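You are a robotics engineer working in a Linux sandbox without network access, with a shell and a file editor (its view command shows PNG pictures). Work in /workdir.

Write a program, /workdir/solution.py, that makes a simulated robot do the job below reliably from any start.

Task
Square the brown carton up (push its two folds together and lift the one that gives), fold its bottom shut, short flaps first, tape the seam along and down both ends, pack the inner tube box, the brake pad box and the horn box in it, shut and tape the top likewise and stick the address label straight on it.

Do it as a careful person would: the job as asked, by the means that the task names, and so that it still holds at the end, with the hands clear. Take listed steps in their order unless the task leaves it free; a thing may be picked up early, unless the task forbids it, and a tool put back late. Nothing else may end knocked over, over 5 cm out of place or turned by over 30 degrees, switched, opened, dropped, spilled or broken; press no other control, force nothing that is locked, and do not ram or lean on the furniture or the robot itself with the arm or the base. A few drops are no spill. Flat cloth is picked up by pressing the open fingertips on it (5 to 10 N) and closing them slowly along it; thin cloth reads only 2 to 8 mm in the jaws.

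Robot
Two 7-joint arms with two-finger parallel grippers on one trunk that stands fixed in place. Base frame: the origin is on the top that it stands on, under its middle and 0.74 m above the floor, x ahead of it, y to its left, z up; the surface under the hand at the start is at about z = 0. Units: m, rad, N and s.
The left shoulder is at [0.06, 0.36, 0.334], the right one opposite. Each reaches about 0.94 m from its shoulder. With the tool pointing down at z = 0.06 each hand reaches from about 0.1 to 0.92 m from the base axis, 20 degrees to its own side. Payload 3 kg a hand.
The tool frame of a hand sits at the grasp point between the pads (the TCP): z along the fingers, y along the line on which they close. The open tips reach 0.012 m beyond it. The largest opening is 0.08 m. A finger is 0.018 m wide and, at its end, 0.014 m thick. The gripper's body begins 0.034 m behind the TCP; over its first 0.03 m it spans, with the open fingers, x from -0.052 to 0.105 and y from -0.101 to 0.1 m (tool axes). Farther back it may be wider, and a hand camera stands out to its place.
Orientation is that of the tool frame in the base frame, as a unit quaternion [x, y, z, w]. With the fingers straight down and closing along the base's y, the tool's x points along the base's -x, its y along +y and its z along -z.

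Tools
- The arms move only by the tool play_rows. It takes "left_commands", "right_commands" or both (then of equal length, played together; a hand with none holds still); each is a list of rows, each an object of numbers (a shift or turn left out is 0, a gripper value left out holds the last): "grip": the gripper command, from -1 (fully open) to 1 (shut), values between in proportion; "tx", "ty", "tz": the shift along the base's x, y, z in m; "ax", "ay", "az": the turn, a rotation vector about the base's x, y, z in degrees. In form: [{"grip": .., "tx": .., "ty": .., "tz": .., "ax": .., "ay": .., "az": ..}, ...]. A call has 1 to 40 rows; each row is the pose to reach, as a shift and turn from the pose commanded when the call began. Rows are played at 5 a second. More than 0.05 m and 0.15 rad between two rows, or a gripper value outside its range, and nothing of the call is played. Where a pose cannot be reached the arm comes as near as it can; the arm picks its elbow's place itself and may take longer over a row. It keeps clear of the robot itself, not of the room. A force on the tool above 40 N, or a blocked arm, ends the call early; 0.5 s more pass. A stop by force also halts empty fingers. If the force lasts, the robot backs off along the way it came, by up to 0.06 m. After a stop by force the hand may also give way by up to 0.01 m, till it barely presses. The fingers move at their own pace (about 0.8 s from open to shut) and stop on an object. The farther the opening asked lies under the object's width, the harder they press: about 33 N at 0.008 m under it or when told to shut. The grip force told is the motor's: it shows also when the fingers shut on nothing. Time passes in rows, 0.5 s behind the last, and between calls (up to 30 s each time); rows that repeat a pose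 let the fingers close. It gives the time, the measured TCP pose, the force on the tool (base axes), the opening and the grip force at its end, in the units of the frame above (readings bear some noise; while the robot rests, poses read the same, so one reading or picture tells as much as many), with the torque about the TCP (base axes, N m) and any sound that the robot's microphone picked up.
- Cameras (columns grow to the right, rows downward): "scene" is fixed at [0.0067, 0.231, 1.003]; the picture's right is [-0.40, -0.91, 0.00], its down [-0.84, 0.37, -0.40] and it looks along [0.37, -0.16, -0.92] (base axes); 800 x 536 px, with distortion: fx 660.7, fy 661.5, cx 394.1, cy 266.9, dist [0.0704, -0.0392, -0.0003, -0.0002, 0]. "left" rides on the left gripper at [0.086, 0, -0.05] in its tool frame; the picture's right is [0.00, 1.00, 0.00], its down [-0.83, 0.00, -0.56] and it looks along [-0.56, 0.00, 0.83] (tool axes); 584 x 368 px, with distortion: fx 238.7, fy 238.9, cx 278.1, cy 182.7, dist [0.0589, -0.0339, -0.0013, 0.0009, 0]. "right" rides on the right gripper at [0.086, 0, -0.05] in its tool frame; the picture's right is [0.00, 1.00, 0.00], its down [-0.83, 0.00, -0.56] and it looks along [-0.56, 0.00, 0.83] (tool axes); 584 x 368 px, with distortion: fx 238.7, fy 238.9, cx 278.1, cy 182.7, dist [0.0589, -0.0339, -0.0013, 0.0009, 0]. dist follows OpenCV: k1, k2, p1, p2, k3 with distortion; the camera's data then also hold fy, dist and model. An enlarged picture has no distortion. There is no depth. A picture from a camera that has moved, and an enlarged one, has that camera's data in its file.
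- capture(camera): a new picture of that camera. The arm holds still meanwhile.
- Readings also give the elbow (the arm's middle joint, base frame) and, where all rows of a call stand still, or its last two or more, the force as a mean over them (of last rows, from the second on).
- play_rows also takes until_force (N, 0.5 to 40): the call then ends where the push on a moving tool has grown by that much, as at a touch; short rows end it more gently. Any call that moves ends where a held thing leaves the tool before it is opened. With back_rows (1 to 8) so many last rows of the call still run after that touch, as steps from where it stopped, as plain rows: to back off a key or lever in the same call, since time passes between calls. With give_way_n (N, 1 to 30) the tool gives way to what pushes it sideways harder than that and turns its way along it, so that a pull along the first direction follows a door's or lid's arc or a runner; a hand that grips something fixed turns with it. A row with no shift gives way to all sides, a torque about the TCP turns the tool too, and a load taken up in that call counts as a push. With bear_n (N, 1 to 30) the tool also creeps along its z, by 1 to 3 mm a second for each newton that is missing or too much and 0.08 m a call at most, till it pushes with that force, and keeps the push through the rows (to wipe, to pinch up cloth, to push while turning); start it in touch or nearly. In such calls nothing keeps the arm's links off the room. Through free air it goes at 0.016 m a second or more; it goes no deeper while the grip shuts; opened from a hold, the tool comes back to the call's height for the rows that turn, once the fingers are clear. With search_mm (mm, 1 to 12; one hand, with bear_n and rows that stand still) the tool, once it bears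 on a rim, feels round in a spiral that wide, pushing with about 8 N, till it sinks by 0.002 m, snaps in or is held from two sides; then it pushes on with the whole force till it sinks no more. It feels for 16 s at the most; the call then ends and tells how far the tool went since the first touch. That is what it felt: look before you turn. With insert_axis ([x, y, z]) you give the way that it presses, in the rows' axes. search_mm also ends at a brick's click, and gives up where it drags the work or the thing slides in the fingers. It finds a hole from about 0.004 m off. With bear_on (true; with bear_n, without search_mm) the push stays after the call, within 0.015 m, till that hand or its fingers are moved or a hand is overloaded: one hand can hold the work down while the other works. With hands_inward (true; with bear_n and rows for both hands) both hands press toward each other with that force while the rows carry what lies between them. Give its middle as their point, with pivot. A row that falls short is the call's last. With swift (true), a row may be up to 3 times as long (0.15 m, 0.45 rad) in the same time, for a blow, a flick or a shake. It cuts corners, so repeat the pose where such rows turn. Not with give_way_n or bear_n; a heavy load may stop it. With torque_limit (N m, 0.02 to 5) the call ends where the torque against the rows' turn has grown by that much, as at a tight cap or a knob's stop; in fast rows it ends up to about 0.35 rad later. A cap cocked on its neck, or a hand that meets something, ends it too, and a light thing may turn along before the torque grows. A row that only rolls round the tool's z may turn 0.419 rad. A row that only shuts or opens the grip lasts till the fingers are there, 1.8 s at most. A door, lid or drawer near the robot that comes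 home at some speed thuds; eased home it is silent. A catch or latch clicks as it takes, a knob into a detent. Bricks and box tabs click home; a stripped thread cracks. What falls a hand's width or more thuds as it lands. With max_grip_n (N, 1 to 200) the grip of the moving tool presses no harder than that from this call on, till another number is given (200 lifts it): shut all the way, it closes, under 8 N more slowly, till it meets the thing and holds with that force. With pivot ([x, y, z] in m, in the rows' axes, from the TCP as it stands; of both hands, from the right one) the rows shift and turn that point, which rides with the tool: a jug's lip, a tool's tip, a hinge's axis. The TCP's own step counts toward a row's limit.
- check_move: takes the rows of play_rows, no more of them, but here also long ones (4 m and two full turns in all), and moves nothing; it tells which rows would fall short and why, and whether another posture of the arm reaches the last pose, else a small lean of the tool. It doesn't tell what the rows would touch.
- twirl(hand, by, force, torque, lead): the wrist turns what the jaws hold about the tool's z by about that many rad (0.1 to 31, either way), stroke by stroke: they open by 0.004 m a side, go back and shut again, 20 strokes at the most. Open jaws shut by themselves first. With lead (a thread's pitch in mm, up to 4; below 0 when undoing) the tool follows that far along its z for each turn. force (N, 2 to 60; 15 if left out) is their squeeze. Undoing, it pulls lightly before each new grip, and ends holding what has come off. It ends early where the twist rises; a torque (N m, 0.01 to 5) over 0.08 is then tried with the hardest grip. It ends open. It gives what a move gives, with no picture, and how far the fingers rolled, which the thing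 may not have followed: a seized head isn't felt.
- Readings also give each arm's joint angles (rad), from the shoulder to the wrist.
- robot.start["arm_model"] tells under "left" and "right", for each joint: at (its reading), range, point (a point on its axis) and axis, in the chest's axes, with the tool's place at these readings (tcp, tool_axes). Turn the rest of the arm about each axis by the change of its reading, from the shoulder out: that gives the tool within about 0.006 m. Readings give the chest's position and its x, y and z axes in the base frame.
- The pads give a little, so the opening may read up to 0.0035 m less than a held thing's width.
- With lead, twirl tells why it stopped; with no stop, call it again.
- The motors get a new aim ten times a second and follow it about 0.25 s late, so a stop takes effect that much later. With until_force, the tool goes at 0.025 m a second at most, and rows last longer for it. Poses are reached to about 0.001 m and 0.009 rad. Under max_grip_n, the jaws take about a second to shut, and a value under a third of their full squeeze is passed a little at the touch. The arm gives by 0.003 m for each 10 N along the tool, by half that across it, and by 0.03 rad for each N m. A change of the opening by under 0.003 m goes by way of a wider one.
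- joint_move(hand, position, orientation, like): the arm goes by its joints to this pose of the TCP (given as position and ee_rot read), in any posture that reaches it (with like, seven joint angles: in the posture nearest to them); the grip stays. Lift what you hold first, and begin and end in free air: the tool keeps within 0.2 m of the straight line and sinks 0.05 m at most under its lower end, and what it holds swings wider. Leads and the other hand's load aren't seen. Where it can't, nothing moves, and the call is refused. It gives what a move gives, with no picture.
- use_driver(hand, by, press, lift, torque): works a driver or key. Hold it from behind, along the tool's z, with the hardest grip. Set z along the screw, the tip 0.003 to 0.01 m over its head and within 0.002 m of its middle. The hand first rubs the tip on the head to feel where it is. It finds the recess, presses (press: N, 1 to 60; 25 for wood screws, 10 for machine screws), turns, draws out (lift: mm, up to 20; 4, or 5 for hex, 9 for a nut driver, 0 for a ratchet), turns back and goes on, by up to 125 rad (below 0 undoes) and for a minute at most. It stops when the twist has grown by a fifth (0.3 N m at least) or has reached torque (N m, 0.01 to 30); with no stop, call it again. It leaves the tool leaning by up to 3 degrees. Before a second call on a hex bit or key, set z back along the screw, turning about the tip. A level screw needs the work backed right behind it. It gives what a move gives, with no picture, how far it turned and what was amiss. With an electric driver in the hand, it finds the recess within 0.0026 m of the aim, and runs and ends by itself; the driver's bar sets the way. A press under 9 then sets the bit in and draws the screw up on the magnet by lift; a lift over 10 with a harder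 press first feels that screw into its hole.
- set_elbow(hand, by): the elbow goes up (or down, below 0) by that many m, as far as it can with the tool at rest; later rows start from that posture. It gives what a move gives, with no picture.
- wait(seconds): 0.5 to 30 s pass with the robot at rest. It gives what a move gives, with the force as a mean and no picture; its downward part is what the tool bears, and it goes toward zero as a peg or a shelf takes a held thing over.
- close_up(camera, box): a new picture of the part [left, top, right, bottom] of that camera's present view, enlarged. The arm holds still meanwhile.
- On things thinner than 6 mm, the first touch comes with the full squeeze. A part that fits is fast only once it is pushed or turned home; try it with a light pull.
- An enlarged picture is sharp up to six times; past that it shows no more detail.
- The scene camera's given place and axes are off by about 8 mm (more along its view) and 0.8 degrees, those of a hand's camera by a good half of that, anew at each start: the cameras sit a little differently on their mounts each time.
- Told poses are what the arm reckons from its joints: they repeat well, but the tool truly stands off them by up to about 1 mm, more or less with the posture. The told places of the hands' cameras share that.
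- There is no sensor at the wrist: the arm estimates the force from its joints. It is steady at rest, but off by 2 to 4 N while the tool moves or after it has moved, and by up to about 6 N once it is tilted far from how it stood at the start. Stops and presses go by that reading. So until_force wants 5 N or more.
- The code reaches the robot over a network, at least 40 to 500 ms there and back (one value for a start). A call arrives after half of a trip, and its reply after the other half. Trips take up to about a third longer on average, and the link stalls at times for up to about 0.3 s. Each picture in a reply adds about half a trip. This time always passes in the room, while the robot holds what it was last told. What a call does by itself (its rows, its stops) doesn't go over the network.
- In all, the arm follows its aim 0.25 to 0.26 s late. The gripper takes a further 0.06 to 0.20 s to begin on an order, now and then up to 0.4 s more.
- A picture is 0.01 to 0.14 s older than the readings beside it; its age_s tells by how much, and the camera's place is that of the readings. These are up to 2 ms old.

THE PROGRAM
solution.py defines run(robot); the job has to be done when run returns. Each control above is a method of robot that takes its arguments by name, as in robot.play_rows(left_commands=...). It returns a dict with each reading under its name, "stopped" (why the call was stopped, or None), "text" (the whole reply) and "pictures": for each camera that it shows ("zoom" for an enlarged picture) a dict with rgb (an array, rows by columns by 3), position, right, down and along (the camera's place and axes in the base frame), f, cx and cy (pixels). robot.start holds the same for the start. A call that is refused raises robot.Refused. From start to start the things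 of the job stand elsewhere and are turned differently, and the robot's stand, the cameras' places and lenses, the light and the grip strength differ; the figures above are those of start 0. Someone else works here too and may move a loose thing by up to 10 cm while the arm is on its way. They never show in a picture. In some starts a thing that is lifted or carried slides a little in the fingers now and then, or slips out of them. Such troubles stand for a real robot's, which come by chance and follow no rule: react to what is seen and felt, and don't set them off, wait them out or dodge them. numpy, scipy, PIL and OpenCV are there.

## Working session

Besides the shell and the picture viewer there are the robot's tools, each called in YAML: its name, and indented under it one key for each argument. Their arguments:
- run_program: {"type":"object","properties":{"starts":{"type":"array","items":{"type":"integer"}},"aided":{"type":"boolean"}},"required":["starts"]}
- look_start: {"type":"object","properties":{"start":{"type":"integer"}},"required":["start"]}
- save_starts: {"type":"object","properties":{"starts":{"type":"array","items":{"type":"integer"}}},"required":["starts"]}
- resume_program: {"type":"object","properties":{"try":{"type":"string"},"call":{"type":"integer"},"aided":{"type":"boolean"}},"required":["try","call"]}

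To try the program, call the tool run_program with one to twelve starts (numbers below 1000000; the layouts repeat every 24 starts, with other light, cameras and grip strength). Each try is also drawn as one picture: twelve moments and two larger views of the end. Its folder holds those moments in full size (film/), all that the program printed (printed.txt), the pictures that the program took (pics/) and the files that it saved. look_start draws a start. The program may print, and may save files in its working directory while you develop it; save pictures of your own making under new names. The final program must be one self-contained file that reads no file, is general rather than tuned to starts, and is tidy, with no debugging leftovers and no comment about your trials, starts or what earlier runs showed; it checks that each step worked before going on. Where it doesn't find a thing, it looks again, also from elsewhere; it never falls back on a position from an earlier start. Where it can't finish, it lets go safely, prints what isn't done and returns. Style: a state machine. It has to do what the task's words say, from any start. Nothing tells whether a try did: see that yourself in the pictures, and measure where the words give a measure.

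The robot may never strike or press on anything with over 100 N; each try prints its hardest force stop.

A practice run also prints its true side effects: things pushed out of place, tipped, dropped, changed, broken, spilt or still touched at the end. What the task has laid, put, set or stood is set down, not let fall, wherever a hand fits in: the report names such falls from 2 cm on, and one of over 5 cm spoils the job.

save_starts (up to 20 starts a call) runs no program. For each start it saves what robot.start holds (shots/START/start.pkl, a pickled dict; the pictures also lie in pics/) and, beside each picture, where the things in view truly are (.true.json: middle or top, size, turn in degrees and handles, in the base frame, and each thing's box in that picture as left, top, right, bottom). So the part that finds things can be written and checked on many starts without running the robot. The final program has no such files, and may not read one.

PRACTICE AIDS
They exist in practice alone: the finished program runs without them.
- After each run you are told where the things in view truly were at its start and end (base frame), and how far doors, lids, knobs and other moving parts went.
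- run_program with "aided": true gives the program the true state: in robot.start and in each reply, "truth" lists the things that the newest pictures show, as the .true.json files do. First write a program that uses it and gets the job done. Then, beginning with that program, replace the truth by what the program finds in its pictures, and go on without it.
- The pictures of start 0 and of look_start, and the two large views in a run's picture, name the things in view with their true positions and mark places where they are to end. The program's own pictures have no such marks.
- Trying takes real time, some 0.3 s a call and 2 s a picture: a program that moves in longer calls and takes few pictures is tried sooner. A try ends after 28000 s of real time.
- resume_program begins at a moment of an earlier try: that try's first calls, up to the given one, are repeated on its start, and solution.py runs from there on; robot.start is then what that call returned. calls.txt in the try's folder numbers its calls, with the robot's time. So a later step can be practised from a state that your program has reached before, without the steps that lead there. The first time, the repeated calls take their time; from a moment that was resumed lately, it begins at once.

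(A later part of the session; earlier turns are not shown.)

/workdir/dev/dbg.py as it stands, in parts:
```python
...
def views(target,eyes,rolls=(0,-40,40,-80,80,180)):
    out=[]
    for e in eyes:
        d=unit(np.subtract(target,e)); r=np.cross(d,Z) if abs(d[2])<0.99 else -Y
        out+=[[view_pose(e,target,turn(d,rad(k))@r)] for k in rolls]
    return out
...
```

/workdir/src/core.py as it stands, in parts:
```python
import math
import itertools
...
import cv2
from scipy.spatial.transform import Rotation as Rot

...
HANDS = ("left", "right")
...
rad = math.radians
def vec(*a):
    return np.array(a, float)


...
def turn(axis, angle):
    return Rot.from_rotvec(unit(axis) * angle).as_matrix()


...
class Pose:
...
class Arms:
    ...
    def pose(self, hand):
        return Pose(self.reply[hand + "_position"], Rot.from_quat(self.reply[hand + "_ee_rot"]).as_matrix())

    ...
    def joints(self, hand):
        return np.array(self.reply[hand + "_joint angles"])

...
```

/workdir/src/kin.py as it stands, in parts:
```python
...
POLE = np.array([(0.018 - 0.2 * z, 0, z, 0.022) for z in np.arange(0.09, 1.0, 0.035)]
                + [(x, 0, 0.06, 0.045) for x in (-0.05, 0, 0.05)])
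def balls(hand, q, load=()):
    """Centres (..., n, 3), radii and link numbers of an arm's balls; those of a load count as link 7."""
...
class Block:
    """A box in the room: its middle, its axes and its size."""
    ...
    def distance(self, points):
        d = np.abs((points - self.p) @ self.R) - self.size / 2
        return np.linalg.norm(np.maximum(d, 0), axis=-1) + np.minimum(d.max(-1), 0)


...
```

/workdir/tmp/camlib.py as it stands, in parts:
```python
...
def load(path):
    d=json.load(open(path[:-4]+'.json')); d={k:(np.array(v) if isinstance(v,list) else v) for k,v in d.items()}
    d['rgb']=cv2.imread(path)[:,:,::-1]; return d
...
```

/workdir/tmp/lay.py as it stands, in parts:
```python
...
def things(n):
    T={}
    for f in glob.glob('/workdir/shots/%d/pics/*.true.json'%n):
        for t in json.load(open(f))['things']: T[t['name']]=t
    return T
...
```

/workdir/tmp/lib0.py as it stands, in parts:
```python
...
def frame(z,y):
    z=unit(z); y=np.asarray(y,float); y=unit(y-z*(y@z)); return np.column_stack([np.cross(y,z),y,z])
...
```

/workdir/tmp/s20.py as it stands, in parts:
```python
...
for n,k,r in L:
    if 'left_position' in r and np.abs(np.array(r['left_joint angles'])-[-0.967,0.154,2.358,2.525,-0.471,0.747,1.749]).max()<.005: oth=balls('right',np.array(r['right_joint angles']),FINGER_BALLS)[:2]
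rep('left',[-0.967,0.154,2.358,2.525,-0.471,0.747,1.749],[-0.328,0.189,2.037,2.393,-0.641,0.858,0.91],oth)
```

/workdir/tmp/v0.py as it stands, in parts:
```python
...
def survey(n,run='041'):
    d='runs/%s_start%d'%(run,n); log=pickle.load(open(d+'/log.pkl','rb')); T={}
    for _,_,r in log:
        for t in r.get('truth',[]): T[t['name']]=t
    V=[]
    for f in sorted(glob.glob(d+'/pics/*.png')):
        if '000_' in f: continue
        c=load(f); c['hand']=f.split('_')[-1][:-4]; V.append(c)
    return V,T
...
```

View /workdir/tmp/a.png

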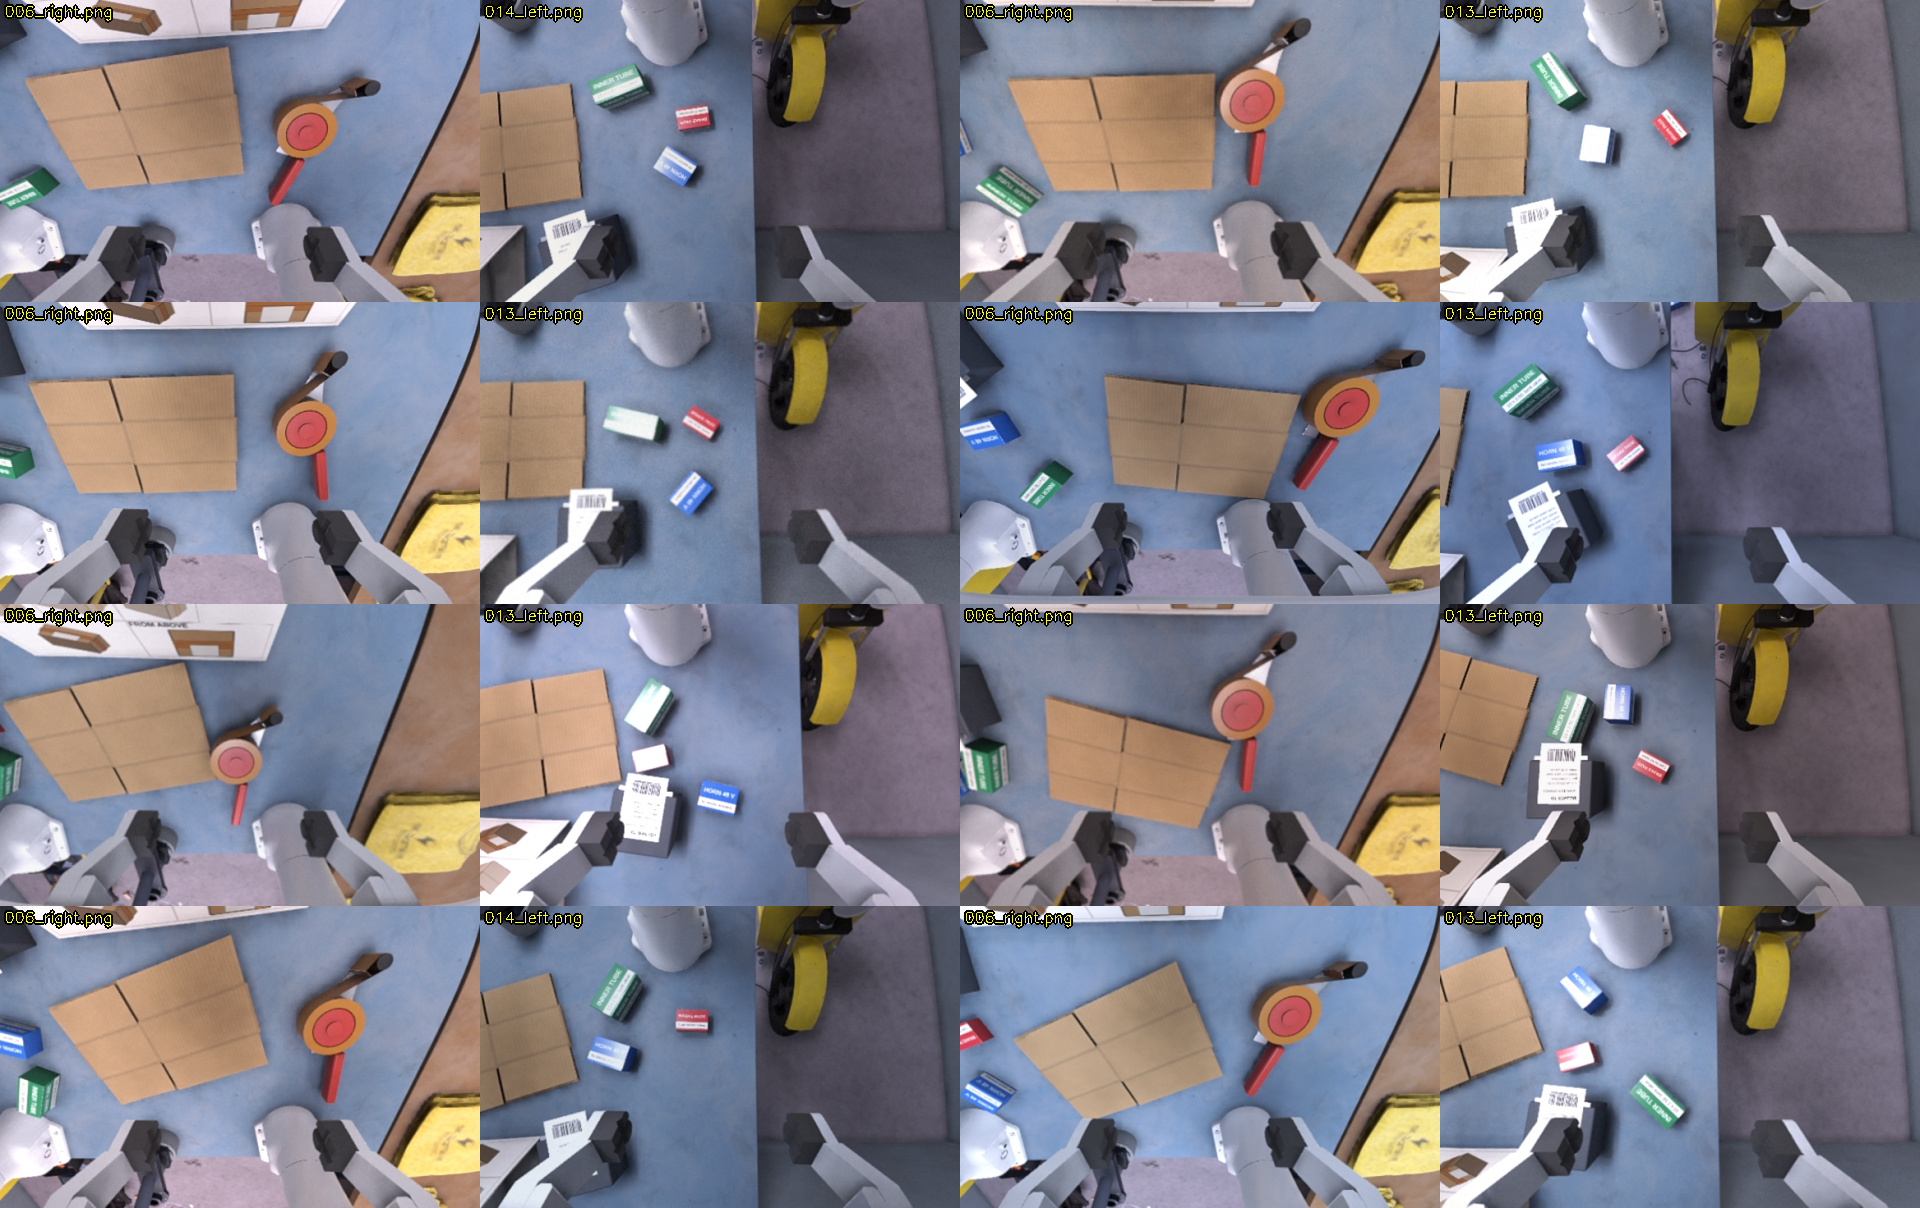

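```bash
cd /workdir; cat > src/eye.py <<'E'


def ramp(value, low, high):
    return np.clip((value - low) / (high - low), 0, 1)


class Camera:
    """What has been learnt of a hand's camera: how it sits off its told place, and the table's colour in it."""

    def __init__(self):
        self.mount = np.zeros(6)
        self.table = None


class View:
    """A picture, its camera's place, and how far off the robot's own parts block it."""

    def __init__(self, picture, camera, centres, radii):
        self.camera = camera
        self.p = np.array(picture["position"], float)
        self.R = np.column_stack([picture[k] for k in ("right", "down", "along")])
        self.focal = vec(picture["f"], picture.get("fy", picture["f"]))
        self.middle = vec(picture["cx"], picture["cy"])
        self.dist = picture.get("dist", np.zeros(5))
        red, green, blue = np.log(cv2.GaussianBlur(np.float32(picture["rgb"]), (0, 0), 0.6) + 4).transpose(2, 0, 1)
        self.tone = np.stack([red - green, blue - green, green], -1)
        self.maps = {}
        rows, columns = np.mgrid[0:green.shape[0]:4, 0:green.shape[1]:4]
        rays = np.stack([(columns - self.middle[0]) / self.focal[0], (rows - self.middle[1]) / self.focal[1],
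                         np.ones(rows.shape)], -1)
        centres = (centres - self.p) @ self.R
        along = rays / np.linalg.norm(rays, axis=-1, keepdims=True) @ centres.T
        hit = (along > 0) & ((centres ** 2).sum(1) - along ** 2 < radii ** 2)
        self.clear = np.where(hit, centres[:, 2], 9.0).min(-1)

    def project(self, points, change=0):
        """Pixels and depths of points in the base frame."""
        mount = self.camera.mount + change
        q = (points - self.p) @ self.R - mount[3:]
        q = q - np.cross(mount[:3], q)
        depth = q[..., 2]
        x, y = (np.clip(q[..., k] / np.maximum(depth, 0.01), -1.5, 1.5) for k in (0, 1))
        k1, k2, p1, p2, k3 = self.dist
        r2 = x * x + y * y
        gain = 1 + k1 * r2 + k2 * r2 ** 2 + k3 * r2 ** 3
        bent = np.stack([x * gain + 2 * p1 * x * y + p2 * (r2 + 2 * x * x),
                         y * gain + p1 * (r2 + 2 * y * y) + 2 * p2 * x * y], -1)
        return bent * self.focal + self.middle, np.where(r2 < 2.2, depth, -1.0)

    def sees(self, pixels, depth):
        size = np.array(self.tone.shape[1::-1])
        inside = ((pixels > 3) & (pixels < size - 4)).all(-1) & (depth > 0.02)
        cell = np.clip(pixels / 4 + 0.5, 0, np.array(self.clear.shape[::-1]) - 1).astype(int)
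        return inside & (depth < self.clear[cell[..., 1], cell[..., 0]])

    def colour(self, name):
        """How surely each pixel has this colour, judged against the table's."""
        if name not in self.maps:
            u, v, light = (self.tone - self.camera.table).transpose(2, 0, 1)
            warm, off = 0.63 * u - 0.78 * v, 0.78 * u + 0.63 * v
            self.maps[name] = np.float32({
                "brown": lambda: ramp(warm, 0.28, 0.42) * ramp(abs(off), 0.24, 0.14),
                "white": lambda: ramp(warm, 0.06, 0.16) * ramp(warm, 0.42, 0.32) * ramp(abs(off), 0.2, 0.1)
                * ramp(light, -0.2, 0.1),
                "red": lambda: ramp(off, 0.15, 0.4),
                "green": lambda: ramp(off, -0.15, -0.35) * ramp(v, 0.0, -0.15),
                "blue": lambda: ramp(warm, -0.12, -0.35) * ramp(v, 0.05, 0.2),
                "not table": lambda: np.maximum(ramp(np.hypot(u, v), 0.1, 0.26), ramp(light, 0.35, 0.55)),
            }[name]())
        return self.maps[name]

    def read(self, image, pixels):
        return np.stack([map_coordinates(layer, [pixels[..., 1], pixels[..., 0]], order=1, mode="nearest")
                         for layer in np.atleast_3d(image).transpose(2, 0, 1)], -1).reshape(
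            pixels.shape[:-1] + image.shape[2:])


def learn_table(views):
    """Find the table's colour in one camera's views: the commonest among the bluer ones in front of the robot."""
    floor = np.stack(np.meshgrid(np.arange(0.15, 0.5, 0.01), np.arange(-0.3, 0.45, 0.01), 0), -1).reshape(-1, 3)
    tones = []
    for view in views:
        pixels, depth = view.project(floor)
        tones.append(view.read(view.tone, pixels[view.sees(pixels, depth)]))
    tones = np.concatenate(tones)
    table = tones[np.argsort(tones[:, 0] - tones[:, 1])[len(tones) // 5]]
    for _ in range(5):
        table = np.median(tones[np.linalg.norm(tones[:, :2] - table[:2], axis=1) < 0.08], 0)
    views[0].camera.table = table


def share(views, colour, points):
    """For each point, the share of the views that show this colour there, and the number that see it."""
    total, count = 0.0, 0
    for view in views:
        pixels, depth = view.project(points)
        seen = view.sees(pixels, depth)
        total, count = total + seen * view.read(view.colour(colour), pixels), count + seen
    return total / np.maximum(count, 1), count


def cuboid(low, high):
    return np.array(list(itertools.product(*zip(low, high))), float)


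class Thing:
    """A thing on the table, as convex parts in its own axes; colour tells it from others, edge from what is behind it."""

    slack = vec(0.05, 0.05, 0.5)

    def __init__(self, parts, colour, edge=None, p=(0, 0, 0), R=np.eye(3)):
        self.parts, self.colour, self.edge = parts, colour, edge or colour
        self.p, self.R = np.array(p, float), np.array(R, float)

    @property
    def yaw(self):
        return math.atan2(self.R[1, 0], self.R[0, 0])

    def at(self, *local):
        return self.p + self.R @ vec(*local)

    def placed(self, p, R):
        new = copy.copy(self)
        new.p, new.R = np.array(p, float), np.array(R, float)
        return new

    def varied(self, change):
        return self.placed(self.p + vec(*change[:2], 0), turn(Z, change[2]) @ self.R)

    def corners(self):
        return self.p + np.concatenate(self.parts) @ self.R.T

    def block(self):
        local = np.concatenate(self.parts)
        return Block(self.at(*(local.min(0) + local.max(0)) / 2), self.R, np.ptp(local, axis=0))


def search(views, thing, reach, turns, avoid=(), cell=0.006):
    """The thing, shifted by up to reach (x, y) and turned by one of turns to where its colour fills it best."""
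    inner = np.concatenate([part.mean(0) + k * (part - part.mean(0)) for part in thing.parts for k in (0.9, 0.45)])
    inner = inner @ thing.R.T
    steps = np.round(np.array(reach) / cell).astype(int)
    rim = int(np.linalg.norm(inner[:, :2], axis=1).max() / cell) + 2
    xs, ys = (thing.p[k] + cell * np.arange(-steps[k] - rim, steps[k] + rim + 1) for k in (0, 1))
    heights, level = np.unique(np.round((thing.p[2] + inner[:, 2]) / 0.015) * 0.015, return_inverse=True)
    grid = np.stack(np.meshgrid(heights, xs, ys, indexing="ij"), -1)[..., [1, 2, 0]]
    filled, count = share(views, thing.colour, grid)
    if thing.edge != thing.colour:
        filled = 0.6 * filled + 0.4 * share(views, thing.edge, grid)[0]
    filled = (filled * count + 0.3) / (count + 1)
    for block in avoid:
        filled[block.distance(grid) < 0] = 0
    best = (-1.0, None)
    for angle in turns:
        cells = np.round(inner @ turn(Z, rad(angle)).T / cell).astype(int) + rim
        score = sum(filled[k, i:i + 2 * steps[0] + 1, j:j + 2 * steps[1] + 1] for k, (i, j, _) in zip(level, cells))
        if score.max() > best[0]:
            shift = cell * (np.unravel_index(score.argmax(), score.shape) - steps)
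            best = (score.max(), np.pad([*shift, rad(angle)], (0, len(thing.slack) - 3)))
    return thing.varied(best[1])


def outline(view, thing):
    """Points on the thing's outline in a view: the two corners that each lies between, how far along, its normal."""
    pixels, depth = view.project(thing.corners())
    hulls, first = [], 0
    for part in thing.parts:
        own = slice(first, first + len(part))
        if depth[own].min() > 0.02:
            a = first + cv2.convexHull(np.float32(pixels[own]), returnPoints=False)[:, 0]
            side = pixels[np.roll(a, -1)] - pixels[a]
            length = np.linalg.norm(side, axis=1) + 1e-9
            hulls.append((a, np.roll(a, -1), side[:, ::-1] * (1, -1) / length[:, None], length))
        first += len(part)
    if not hulls:
        return np.zeros(0, int), np.zeros(0, int), np.zeros((0, 1)), np.zeros((0, 2))
    a, b, normal, length = map(np.concatenate, zip(*hulls))
    count = np.round(length / 5).astype(int)
    t = np.concatenate([(np.arange(n) + 0.5) / max(n, 1) for n in count])[:, None]
    a, b, normal = (np.repeat(v, count, 0) for v in (a, b, normal))
    outside = pixels[a] + t * (pixels[b] - pixels[a]) + 0.3 * normal
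    keep = np.all([(outside @ n.T - (pixels[c] * n).sum(1)).max(1) > 0 for c, _, n, _ in hulls], 0)
    return a[keep], b[keep], t[keep], normal[keep]


def edges(view, colour, pixels, normal, span):
    """How far out along each normal the colour ends, and how clearly."""
    s = np.arange(-span - 3, span + 3.1, 0.5)
    profile = view.read(view.colour(colour), pixels[:, None] + s[:, None] * normal[:, None])
    summed = np.cumsum(profile, 1)
    inner, outer = (summed[:, 6:-6] - summed[:, :-12]) / 6, (summed[:, 12:] - summed[:, 6:-6]) / 6
    k = ((inner - outer) * (1 - 0.3 * (s[6:-6] / span) ** 2)).argmax(1)
    row = np.arange(len(k))
    drop = np.maximum(-np.diff(profile, axis=1), 0)[row[:, None], k[:, None] + np.arange(3, 10)]
    return s[k + 3] + 0.25 + 0.5 * (drop @ np.arange(7)) / (drop.sum(1) + 1e-6), (inner - outer)[row, k]


def fit(views, things, cameras=(), spans=(12, 8, 5, 3, 2, 2)):
    """Fit the things' outlines to the views, and with them the mounts of these cameras.

    Each thing comes back with its match: the share of its visible outline that lies on an edge.
    """
    slack = np.concatenate([np.append(t.slack, 0.7) for t in things] + [[0.008] * 3 + [0.005] * 3] * len(cameras))
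    starts = np.cumsum([0] + [len(t.slack) + 1 for t in things] + [6] * len(cameras))
    state = np.zeros(len(slack))
    state[starts[len(things)]:] = np.ravel([c.mount for c in cameras])
    for span in spans:
        H, g = np.diag(slack ** -2.0), -state / slack ** 2
        found = []
        for thing, i, j in zip(things, starts, starts[1:]):
            now = thing.varied(state[i:j - 1])
            corners = np.array([now.corners()] + [thing.varied(state[i:j - 1] + d).corners()
                                                  for d in np.diag(1e-3 * thing.slack)])
            hits = shown = 0
            for view in views:
                a, b, t, normal = outline(view, now)
                points = corners[:, a] + t * (corners[:, b] - corners[:, a])
                pixels, depth = view.project(points)
                seen = view.sees(pixels[0] + 3 * normal, depth[0]) & view.sees(pixels[0], depth[0])
                if not seen.any():
                    continue
                points, pixels, normal = points[0, seen], pixels[:, seen], normal[seen]
                offset, clear = edges(view, thing.edge, pixels[0], normal, span)
                offset -= state[j - 1]
                J = np.zeros((len(offset), len(state)))
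                J[:, i:j - 1] = ((pixels[1:] - pixels[0]) * normal).sum(-1).T / (1e-3 * thing.slack)
                J[:, j - 1] = 1
                if view.camera in cameras:
                    k = starts[len(things) + cameras.index(view.camera)]
                    J[:, k:k + 6] = np.array([((view.project(points, d)[0] - pixels[0]) * normal).sum(-1)
                                              for d in 1e-5 * np.eye(6)]).T / 1e-5
                weight = ramp(clear, 0.25, 0.6) / (1 + (offset / (0.35 * span)) ** 2) / (0.5 * span) ** 2
                H, g = H + (J.T * weight) @ J, g + (J.T * weight) @ offset
                hits, shown = hits + np.sum((clear > 0.35) & (abs(offset) < 1.5)), shown + len(offset)
            found.append(hits / (shown + 10))
        state = state + np.linalg.solve(H, g)
        for camera, k in zip(cameras, starts[len(things):]):
            camera.mount = state[k:k + 6]
    out = [thing.varied(state[i:j - 1]) for thing, i, j in zip(things, starts, starts[1:])]
    for thing, match in zip(out, found):
        thing.match = match
    return out
E
cat > src/things.py <<'E'


# The carton: half its outer length, height and width, its flaps' length, and how far out and up they are hinged.
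HALF = vec(0.119, 0.053, 0.084)
FLAP, CARD = 0.0815, 0.004
HINGE = {"short": (0.117, 0.047), "long": (0.082, 0.051)}
SIDES = np.array([X, Z, -X, -Z])


class Carton(Thing):
    """The carton: its middle, its axes (along, toward its top, across), the angle in its corners and those of its flaps.

    flaps[end][side] is 0 in line with the wall and 90 shut; end 0 is the bottom, and the sides go as in SIDES.
    """

    def __init__(self, p, R, corner=90.0, flaps=np.zeros((2, 4))):
        self.corner, self.flaps = corner, np.array(flaps, float)
        slant = vec(math.cos(rad(corner)), 0, math.sin(rad(corner)))
        parts = []
        for side, sign in enumerate((1, 1, -1, -1)):
            middle, along, half = (0.08 * sign * slant, X, 0.115) if side % 2 else (0.115 * sign * X, slant, 0.08)
            out = np.cross(along, Y) * sign * (1 if side % 2 else -1)
            height = HINGE["long" if side % 2 else "short"][1]
            parts.append(middle + cuboid((-half, 0, -height), (half, CARD, height)) @ np.array([along, out, Y]))
            for up, angle in zip((-Y, Y), np.radians(self.flaps[:, side])):
                way = up * math.cos(angle) - out * math.sin(angle)
                plate = cuboid((0.001 - half, -CARD / 2, 0), (half - 0.001, CARD / 2, FLAP))
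                parts.append(middle + out * CARD / 2 + up * height + plate @ np.array([along, np.cross(along, way), way]))
        super().__init__(parts, "brown", None, p, R)
        self.p[2] -= self.corners()[:, 2].min()
        self.slack = vec(0.05, 0.05, 0.5, 2, *[8] * 4)

    @property
    def upper(self):
        return int(self.R[2, 1] > 0)

    def varied(self, change):
        flaps = self.flaps.copy()
        flaps[self.upper] += change[4:]
        return Carton(self.p + vec(*change[:2], 0), turn(Z, change[2]) @ self.R, self.corner + change[3], flaps)


def disc(x, y, radius, z):
    angles = np.arange(12) * math.pi / 6
    return np.column_stack([x + radius * np.cos(angles), y + radius * np.sin(angles), np.full(12, z)])


def box(size, colour):
    return Thing([cuboid(-vec(*size) * (0.5, 0.5, 0), vec(*size) * (0.5, 0.5, 1))], colour, "not table")


BOXES = {"inner tube box": box((0.105, 0.052, 0.05), "green"), "brake pad box": box((0.07, 0.046, 0.03), "red"),
         "horn box": box((0.075, 0.055, 0.045), "blue")}
GUN = Thing([disc(-0.103, 0.06, 0.0368, 0.054), cuboid((-0.295, 0.0235, 0.014), (-0.175, 0.0435, 0.044))], "red")
LABEL = Thing([cuboid((-0.038, -0.057, 0.075), (0.038, 0.057, 0.0752))], "white")
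LEAFLET = Thing([np.array([(x, y, z) for x in (-0.21, 0.21) for y, z in ((-0.09, 0), (0.065, 0.255))])], "white")
E
sed -i 's/^import math$/import copy\nimport math/; s/^from scipy.spatial.transform/from scipy.ndimage import map_coordinates\nfrom scipy.spatial.transform/' src/core.py
cat > tmp/vt.py <<'E'
import sys,glob,pickle,time,json
sys.path.insert(0,'/workdir/tmp'); import camlib
for f in ('core','kin','eye','things'): exec(compile(open('/workdir/src/%s.py'%f).read(),f,'exec'))
np.set_printoptions(precision=1,suppress=True,linewidth=200)
def finger_balls(pose,w):
    b=np.array([(0,s*(w/2+y),z,r) for s in (1,-1) for y,z,r in ((.007,.002,.022),(.016,-.016,.021),(.024,-.032,.024))])
    return pose.p+b[:,:3]@pose.R.T,b[:,3]
def load_run(d,cams=None):
    log=[e for e in pickle.load(open(d+'/log.pkl','rb')) if e[0]!='refused']; T={}; cams=cams or {h:Camera() for h in HANDS}; V=[]
    files=[f for f in sorted(glob.glob(d+'/pics/*.png')) if '000_' not in f and 'scene' not in f and 'zoom' not in f]
    last=None
    for n,k,r in log:
        for t in r.get('truth',[]): T[t['name']]=t
        if 'left_position' in r: last=r
        if n=='capture' and k['camera']!='scene':
            h=k['camera']; c=camlib.load(files[len(V)]); C,Rr=[],[]
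            for g in HANDS:
                cc,rr,kk=balls(g,np.array(last[g+'_joint angles'])); m=(kk<5) if g==h else kk>=0; C.append(cc[m]); Rr.append(rr[m]*1.1)
                cc,rr=finger_balls(Pose(last[g+'_position'],Rot.from_quat(last[g+'_ee_rot']).as_matrix()),last[g+'_width']); C.append(cc); Rr.append(rr)
            v=View(c,cams[h],np.concatenate(C+[POLE[:,:3]]),np.concatenate(Rr+[POLE[:,3]])); v.rgb=c['rgb']; v.hand=h; v.truth={t['name']:t for t in r.get('truth',[])}; V.append(v)
    return V,T,cams
def draw(v,things,scale=1):
    im=cv2.resize(np.ascontiguousarray(v.rgb[:,:,::-1]),None,fx=scale,fy=scale,interpolation=cv2.INTER_CUBIC)
    m=cv2.resize(np.uint8(v.clear<5),im.shape[1::-1],interpolation=cv2.INTER_NEAREST)>0; im[m]=im[m]//2+np.uint8([60,0,60])
    for t in things:
        a,b,s,n=outline(v,t); c=t.corners(); px,d=v.project(c[a]+s*(c[b]-c[a])); ok=v.sees(px,d)
        if not ok.any(): continue
        off,cl=edges(v,t.edge,px[ok],n[ok],3)
        for p,o,q in zip(px[ok],off,cl): cv2.circle(im,tuple(((p+.5)*scale).astype(int)),1,(0,255,0) if q>.35 and abs(o)<1.5 else (0,0,255),-1)
    return im
def sheet(ims,cols,path='/workdir/tmp/a.png'):
    ims=list(ims)+[np.zeros_like(ims[0])]*(-len(ims)%cols); cv2.imwrite(path,np.vstack([np.hstack(ims[i:i+cols]) for i in range(0,len(ims),cols)]))
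E
cat > tmp/v1.py <<'E'
exec(open('/workdir/tmp/vt.py').read())
def find_all(V,cams):
    for h in HANDS: learn_table([v for v in V if v.hand==h])
    R=turn(Z,rad(-90)); S={}
    S['carton']=search(V,Carton((.3,0,0),R,2.),(.15,.3),range(-35,36,5))
    S['gun']=search(V,GUN.placed((.47,-.35,0),np.eye(3)),(.2,.3),range(-45,46,5))
    S['leaflet']=search(V,LEAFLET.placed((.61,0,0),R),(.08,.3),range(-20,21,5))
    S['label']=search(V,LABEL.placed((.42,.33,0),R),(.15,.3),range(-45,46,5),[S['leaflet'].block()])
    for n,b in BOXES.items(): S[n]=search(V,b.placed((.27,.4,0),np.eye(3)),(.3,.35),range(0,180,10),[S['gun'].block()])
    S['carton'].slack[3:]=.01
    return S,dict(zip(S,fit(V,list(S.values()),list(cams.values()),(12,8,8,5,5,3,2,2))))
def errs(S,T):
    s=''
    for n,t in S.items():
        q=T[{'carton':'brown carton','gun':'red tape gun','leaflet':'carton leaflet','label':'address label'}.get(n,n)]; R=turn(Z,rad(q['yaw']))
        p=vec(*q['centre'])+R@{'carton':vec(.08,0,0),'gun':vec(.1415,-.0505,0)}.get(n,vec(0,0,0)); e=1e3*(t.p-p)@R
        s+='|%s %4.1f %4.1f %4.1f %.2f'%(n[:3],e[0],e[1],(math.degrees(t.yaw)-q['yaw']+90)%180-90,getattr(t,'match',0))
    return s
if __name__=='__main__':
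  for n in map(int,sys.argv[1:]):
    V,T,cams=load_run('runs/041_start%d'%n); t0=time.time(); S0,S=find_all(V,cams)
    print(n,'%.0fs'%(time.time()-t0),errs(S,T))
    if len(sys.argv)==2: print(errs(S0,T)); print([c.mount*1e3 for c in cams.values()]); sheet([draw(v,S.values()) for v in V],3)
E
python3 tmp/v1.py 0
```

```text
0 1s |car  0.7  1.0  0.1 0.89|gun -1.2 -0.7  0.2 0.85|lea -95.0 -31.3 12.0 0.00|lab -0.9  1.1 -0.1 0.92|inn -0.3 -1.6  0.3 0.71|bra  0.6  1.1  0.5 0.81|hor -1.6 -2.4  0.3 0.61
|car  0.9  4.0  0.0 0.00|gun  1.4  2.0  1.0 0.00|lea -95.0 -31.3 12.0 0.00|lab  1.0  1.0 -4.0 0.00|inn -3.7 -5.2  6.0 0.00|bra  3.6 -0.4  8.0 0.00|hor -2.5 -5.5 -5.0 0.00
[array([-10. ,   5.5,   5.6,  -2.5,  -4.2,   3.8]), array([-4.7,  6.3, -1.2, -3.3, -2.5, -2.1])]
```

View /workdir/tmp/a.png

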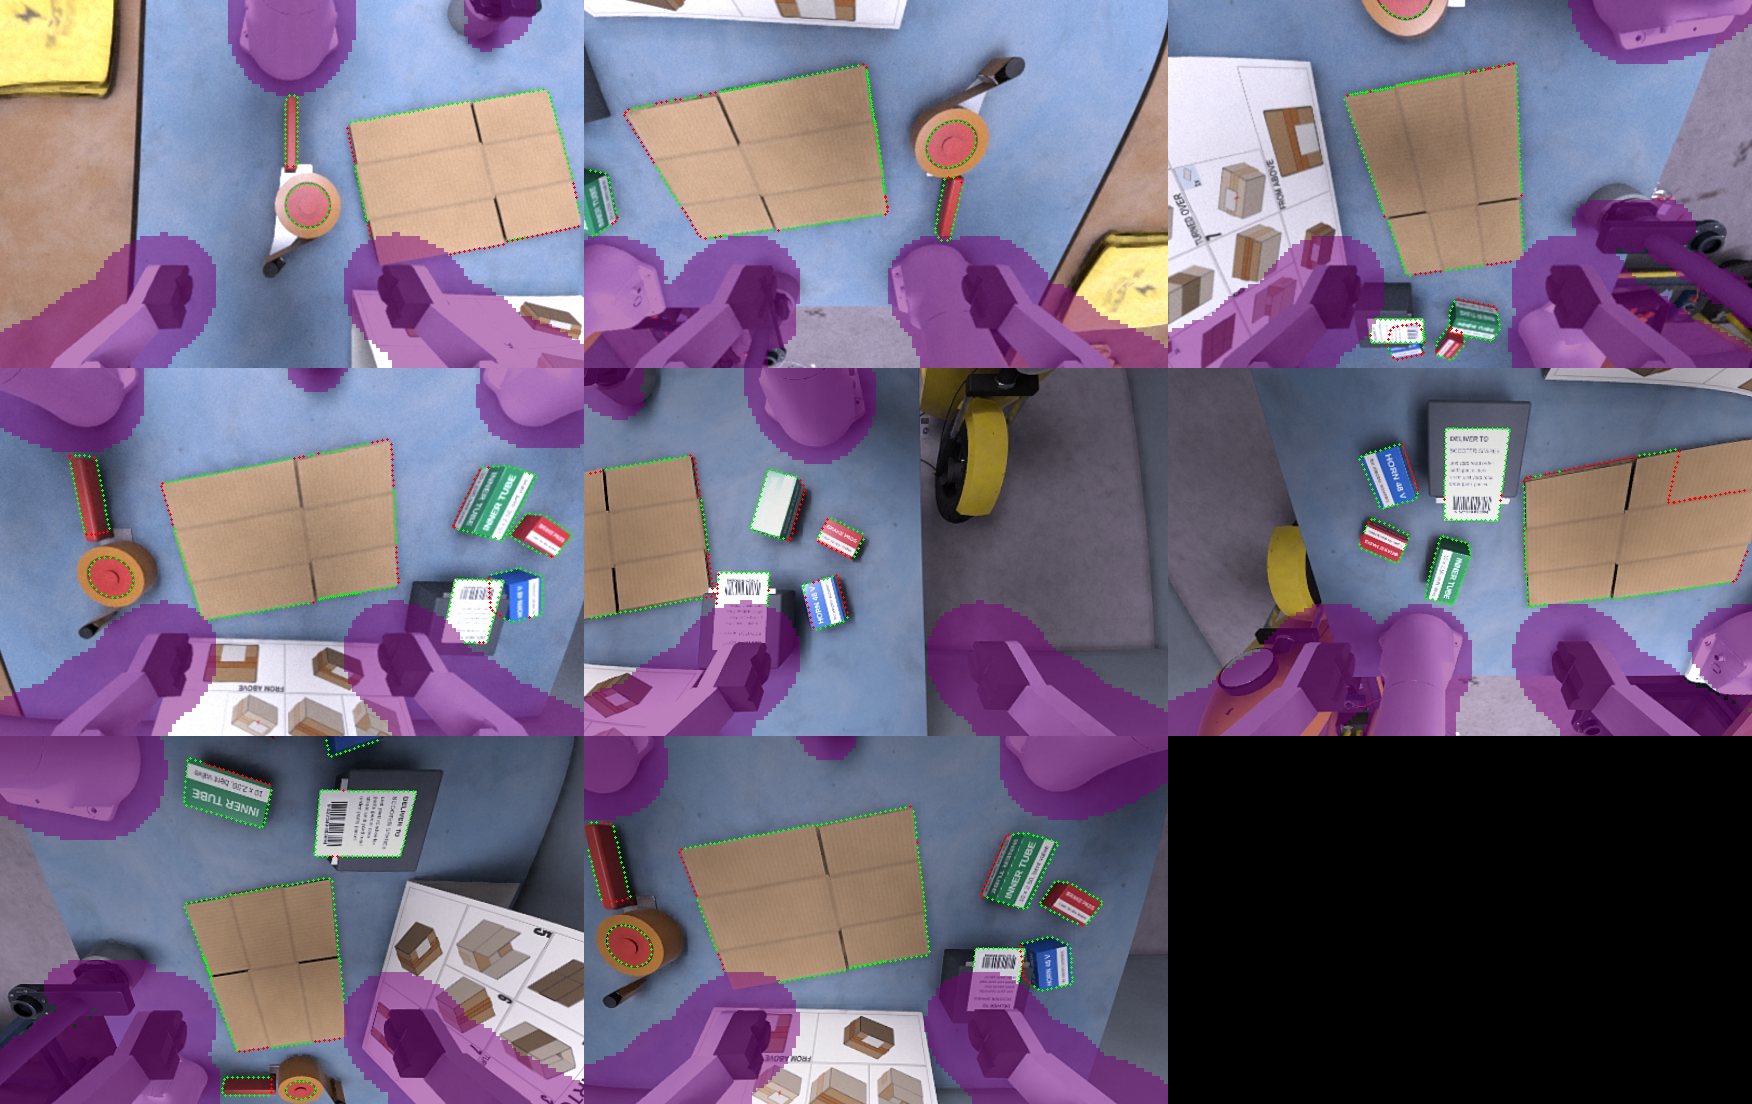

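```bash
cd /workdir; python3 - <<'E'
import re
s=open('src/eye.py').read()
s=s.replace('''    inner = np.concatenate([part.mean(0) + k * (part - part.mean(0)) for part in thing.parts for k in (0.9, 0.45)])
    inner = inner @ thing.R.T
''','''    inner = np.array([0.45 * (a + b) + 0.1 * part.mean(0) for part in thing.parts
                      for a, b in itertools.combinations_with_replacement(part, 2)])
    inner = np.unique(np.round(inner / 0.008), axis=0) * 0.008
    signs = [1] * len(inner) + [-1] * len(thing.beside)
    inner = np.array([*inner, *thing.beside]) @ thing.R.T
''')
s=s.replace('''        score = sum(filled[k, i:i + 2 * steps[0] + 1, j:j + 2 * steps[1] + 1] for k, (i, j, _) in zip(level, cells))''','''        score = sum(sign * filled[k, i:i + 2 * steps[0] + 1, j:j + 2 * steps[1] + 1]
                    for sign, k, (i, j, _) in zip(signs, level, cells))''')
s=s.replace('''    slack = vec(0.05, 0.05, 0.5)
''','''    slack = vec(0.05, 0.05, 0.5)
    beside = ()
''').replace("best = (-1.0, None)\n    for angle","best = (-math.inf, None)\n    for angle")
open('src/eye.py','w').write(s)
s=open('src/things.py').read()
s+='''LEAFLET.beside = [(x, -0.105, 0) for x in np.linspace(-0.2, 0.2, 5)] + [(x, -0.06, 0.05) for x in (-0.23, 0.23)]
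'''
open('src/things.py','w').write(s)
E
cat > tmp/v2.py <<'E'
exec(open('/workdir/tmp/v1.py').read().split("if __name__")[0])
class Free(Thing):
    def __init__(s,make,x0,base,sl):
        s.make,s.x0=make,np.array(x0,float); Thing.__init__(s,make(*x0),base.colour,base.edge,base.p,base.R); s.slack=vec(.05,.05,.5,*[sl]*len(x0)); s.sl=sl
    def varied(s,c): 
        b=Thing.varied(s,c); return Free(s.make,s.x0+c[3:],b,s.sl)
def flat(L1,L2,ins,ins2,ext):
    P=[]
    for (a,b,z0,z1,L,i) in ((-.195,.035,0,0,L1,ins),(.035,.195,0,.0055,L2,ins2),(-.195,-.035,.004,.0095,L2,ins2),(-.035,.195,.0095,.0095,L1,ins)):
        for lo,hi,w in ((a-ext,b+ext,.049),(a+i,b-i,L)): P.append(np.array([(x,y,z+d-.0067) for x,z in ((lo,z0),(hi,z1)) for y in (-w,w) for d in (0,.004)]))
    return P
gun=lambda r,z,x0,x1,y0,y1,z0,z1:[disc(-0.103,0.06,r,z),cuboid((x0,y0,z0),(x1,y1,z1))]
leaf=lambda w,y0,z0,y1:[np.array([(x,y,z) for x in (-w,w) for y,z in ((y0,z0),(y1,.255))])]
lab=lambda w,l,z0,z1:[np.array([(x,y,z) for x in (-w,w) for y,z in ((-l,z0),(l,z1))])]
np.set_printoptions(precision=1)
O={}
for n in range(12):
    V,T,cams=load_run('runs/041_start%d'%n); S0,S=find_all(V,cams); print(n,errs(S,T))
    S['carton']=Free(flat,(.1325,.1285,.001,.001,0),S['carton'],.005); S['gun']=Free(gun,(.0368,.054,-.295,-.175,.0235,.0435,.014,.044),S['gun'],.005)
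    S['leaflet']=Free(leaf,(.21,-.09,0,.065),S['leaflet'],.005); S['label']=Free(lab,(.038,.057,.075,.075),S['label'],.003)
    S=dict(zip(S,fit(V,list(S.values()),list(cams.values()),(5,3,3,2,2,2))))
    for k in ('carton','gun','leaflet','label'): O.setdefault(k,[]).append(np.r_[S[k].x0*1e3,100*S[k].match])
for k,v in O.items(): print(k,np.median(v,0),np.std(v,0))
E
python3 tmp/v2.py
```

```text
0 |car  0.7  1.0  0.1 0.89|gun -1.2 -0.7  0.2 0.85|lea  6.3 -9.8  2.0 0.00|lab -0.9  1.1 -0.1 0.92|inn -0.3 -1.6  0.3 0.71|bra  0.6  1.1  0.5 0.81|hor -1.6 -2.4  0.3 0.61
1 |car -0.3  1.7  0.3 0.93|gun -0.5  2.0  0.5 0.84|lea  0.8 -3.0  2.0 0.00|lab -0.8  1.7 -0.1 0.88|inn 378.8 -5.4 -56.0 0.11|bra -1.7  1.7  0.9 0.82|hor -2.4 -0.6  0.8 0.78
2 |car -0.4 -0.2 -0.6 0.91|gun -1.8  1.1  0.5 0.86|lea  4.2 -13.9  1.0 0.00|lab  0.3  2.0  0.1 0.89|inn -0.7 -0.9 -0.0 0.74|bra -1.8 -2.5 -0.2 0.88|hor  1.0  1.5 -0.3 0.68
3 |car  0.9  0.4  0.2 0.89|gun -0.5  0.4  0.4 0.82|lea  1.9 -5.0 -1.0 0.00|lab  2.6  0.6  0.0 0.87|inn -1.4 -0.2 -0.3 0.77|bra -2.0  0.2 -0.2 0.79|hor  1.5 -1.0  1.5 0.71
4 |car  2.7  1.7 -0.5 0.88|gun  2.3 -4.7  0.4 0.81|lea  5.3 -14.9  1.0 0.00|lab  0.9  0.8  0.2 0.88|inn 394.9 -244.6 48.4 0.02|bra -1.6 -0.5  0.2 0.87|hor -0.7 -2.3  0.4 0.74
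5 |car  0.4  0.2  0.4 0.91|gun -1.3  0.9  0.7 0.83|lea  6.0 -4.4  0.2 0.76|lab -0.0 -0.1  0.2 0.93|inn  0.8 -0.5  0.4 0.68|bra  0.1  0.8  1.0 0.91|hor  0.0 -0.7  0.0 0.64
6 |car -0.5  0.6 -0.1 0.98|gun -2.0  0.1 -0.2 0.87|lea -0.0 -14.0  0.0 0.00|lab  0.2  0.4 -0.1 0.92|inn -0.3 -1.0  0.0 0.57|bra -1.0 -0.8  0.3 0.81|hor -0.1  1.5  0.3 0.69
7 |car -0.0 -0.4 -0.2 0.92|gun -1.6  2.2  0.7 0.85|lea  0.4 -15.1 -1.0 0.00|lab -0.8 -0.5 -0.2 0.87|inn  0.8 -0.0  0.8 0.65|bra  0.2  1.9  1.6 0.87|hor  0.9  1.2  0.2 0.75
8 |car -1.1  0.1  0.4 0.94|gun -1.3  2.4  0.3 0.81|lea  9.7 -15.2 -1.0 0.00|lab -1.1 -0.6  0.6 0.91|inn  0.2 -2.6 -0.1 0.67|bra  1.8  0.1 -0.0 0.90|hor  0.5  2.2 -0.3 0.70
9 |car  0.6  2.3  0.5 0.92|gun  0.6 -1.7 -0.1 0.84|lea 13.9 -7.2 -1.0 0.00|lab -0.2  0.4 -0.4 0.88|inn  0.1  0.3 -0.2 0.75|bra  0.1  1.5  0.2 0.88|hor -0.9 -0.5  0.8 0.71
10 |car -1.0  0.8 -0.1 0.98|gun -0.6  1.2  0.4 0.84|lea  0.1 -10.0  1.0 0.00|lab -1.3  0.8  0.2 0.93|inn  0.4  2.7  0.0 0.57|bra -2.3 -3.2  1.3 0.67|hor -1.2  1.3  1.4 0.65
11 |car  0.9  1.1  0.5 0.93|gun -1.6 -0.9 -0.1 0.82|lea  6.0 -10.0  1.0 0.00|lab  1.3 -0.3  0.3 0.93|inn  0.8  0.1  0.6 0.63|bra  0.1  0.2  0.5 0.87|hor -0.6 -0.2  0.2 0.65
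carton [132.3 128.5   2.3   2.1   1.4  92.7] [0.5 0.7 1.  0.9 0.9 2.5]
gun [  37.7   54.1 -292.  -165.6   22.6   43.8   13.6   43.7   91.2] [0.4 1.2 0.7 2.9 1.  0.8 1.  2.  1.9]
leaflet [210. -90.   0.  65.   0.] [ 0.   0.   0.   0.  21.1]
label [38.3 57.2 75.3 76.4 91.6] [0.5 0.5 0.7 0.8 2. ]
```

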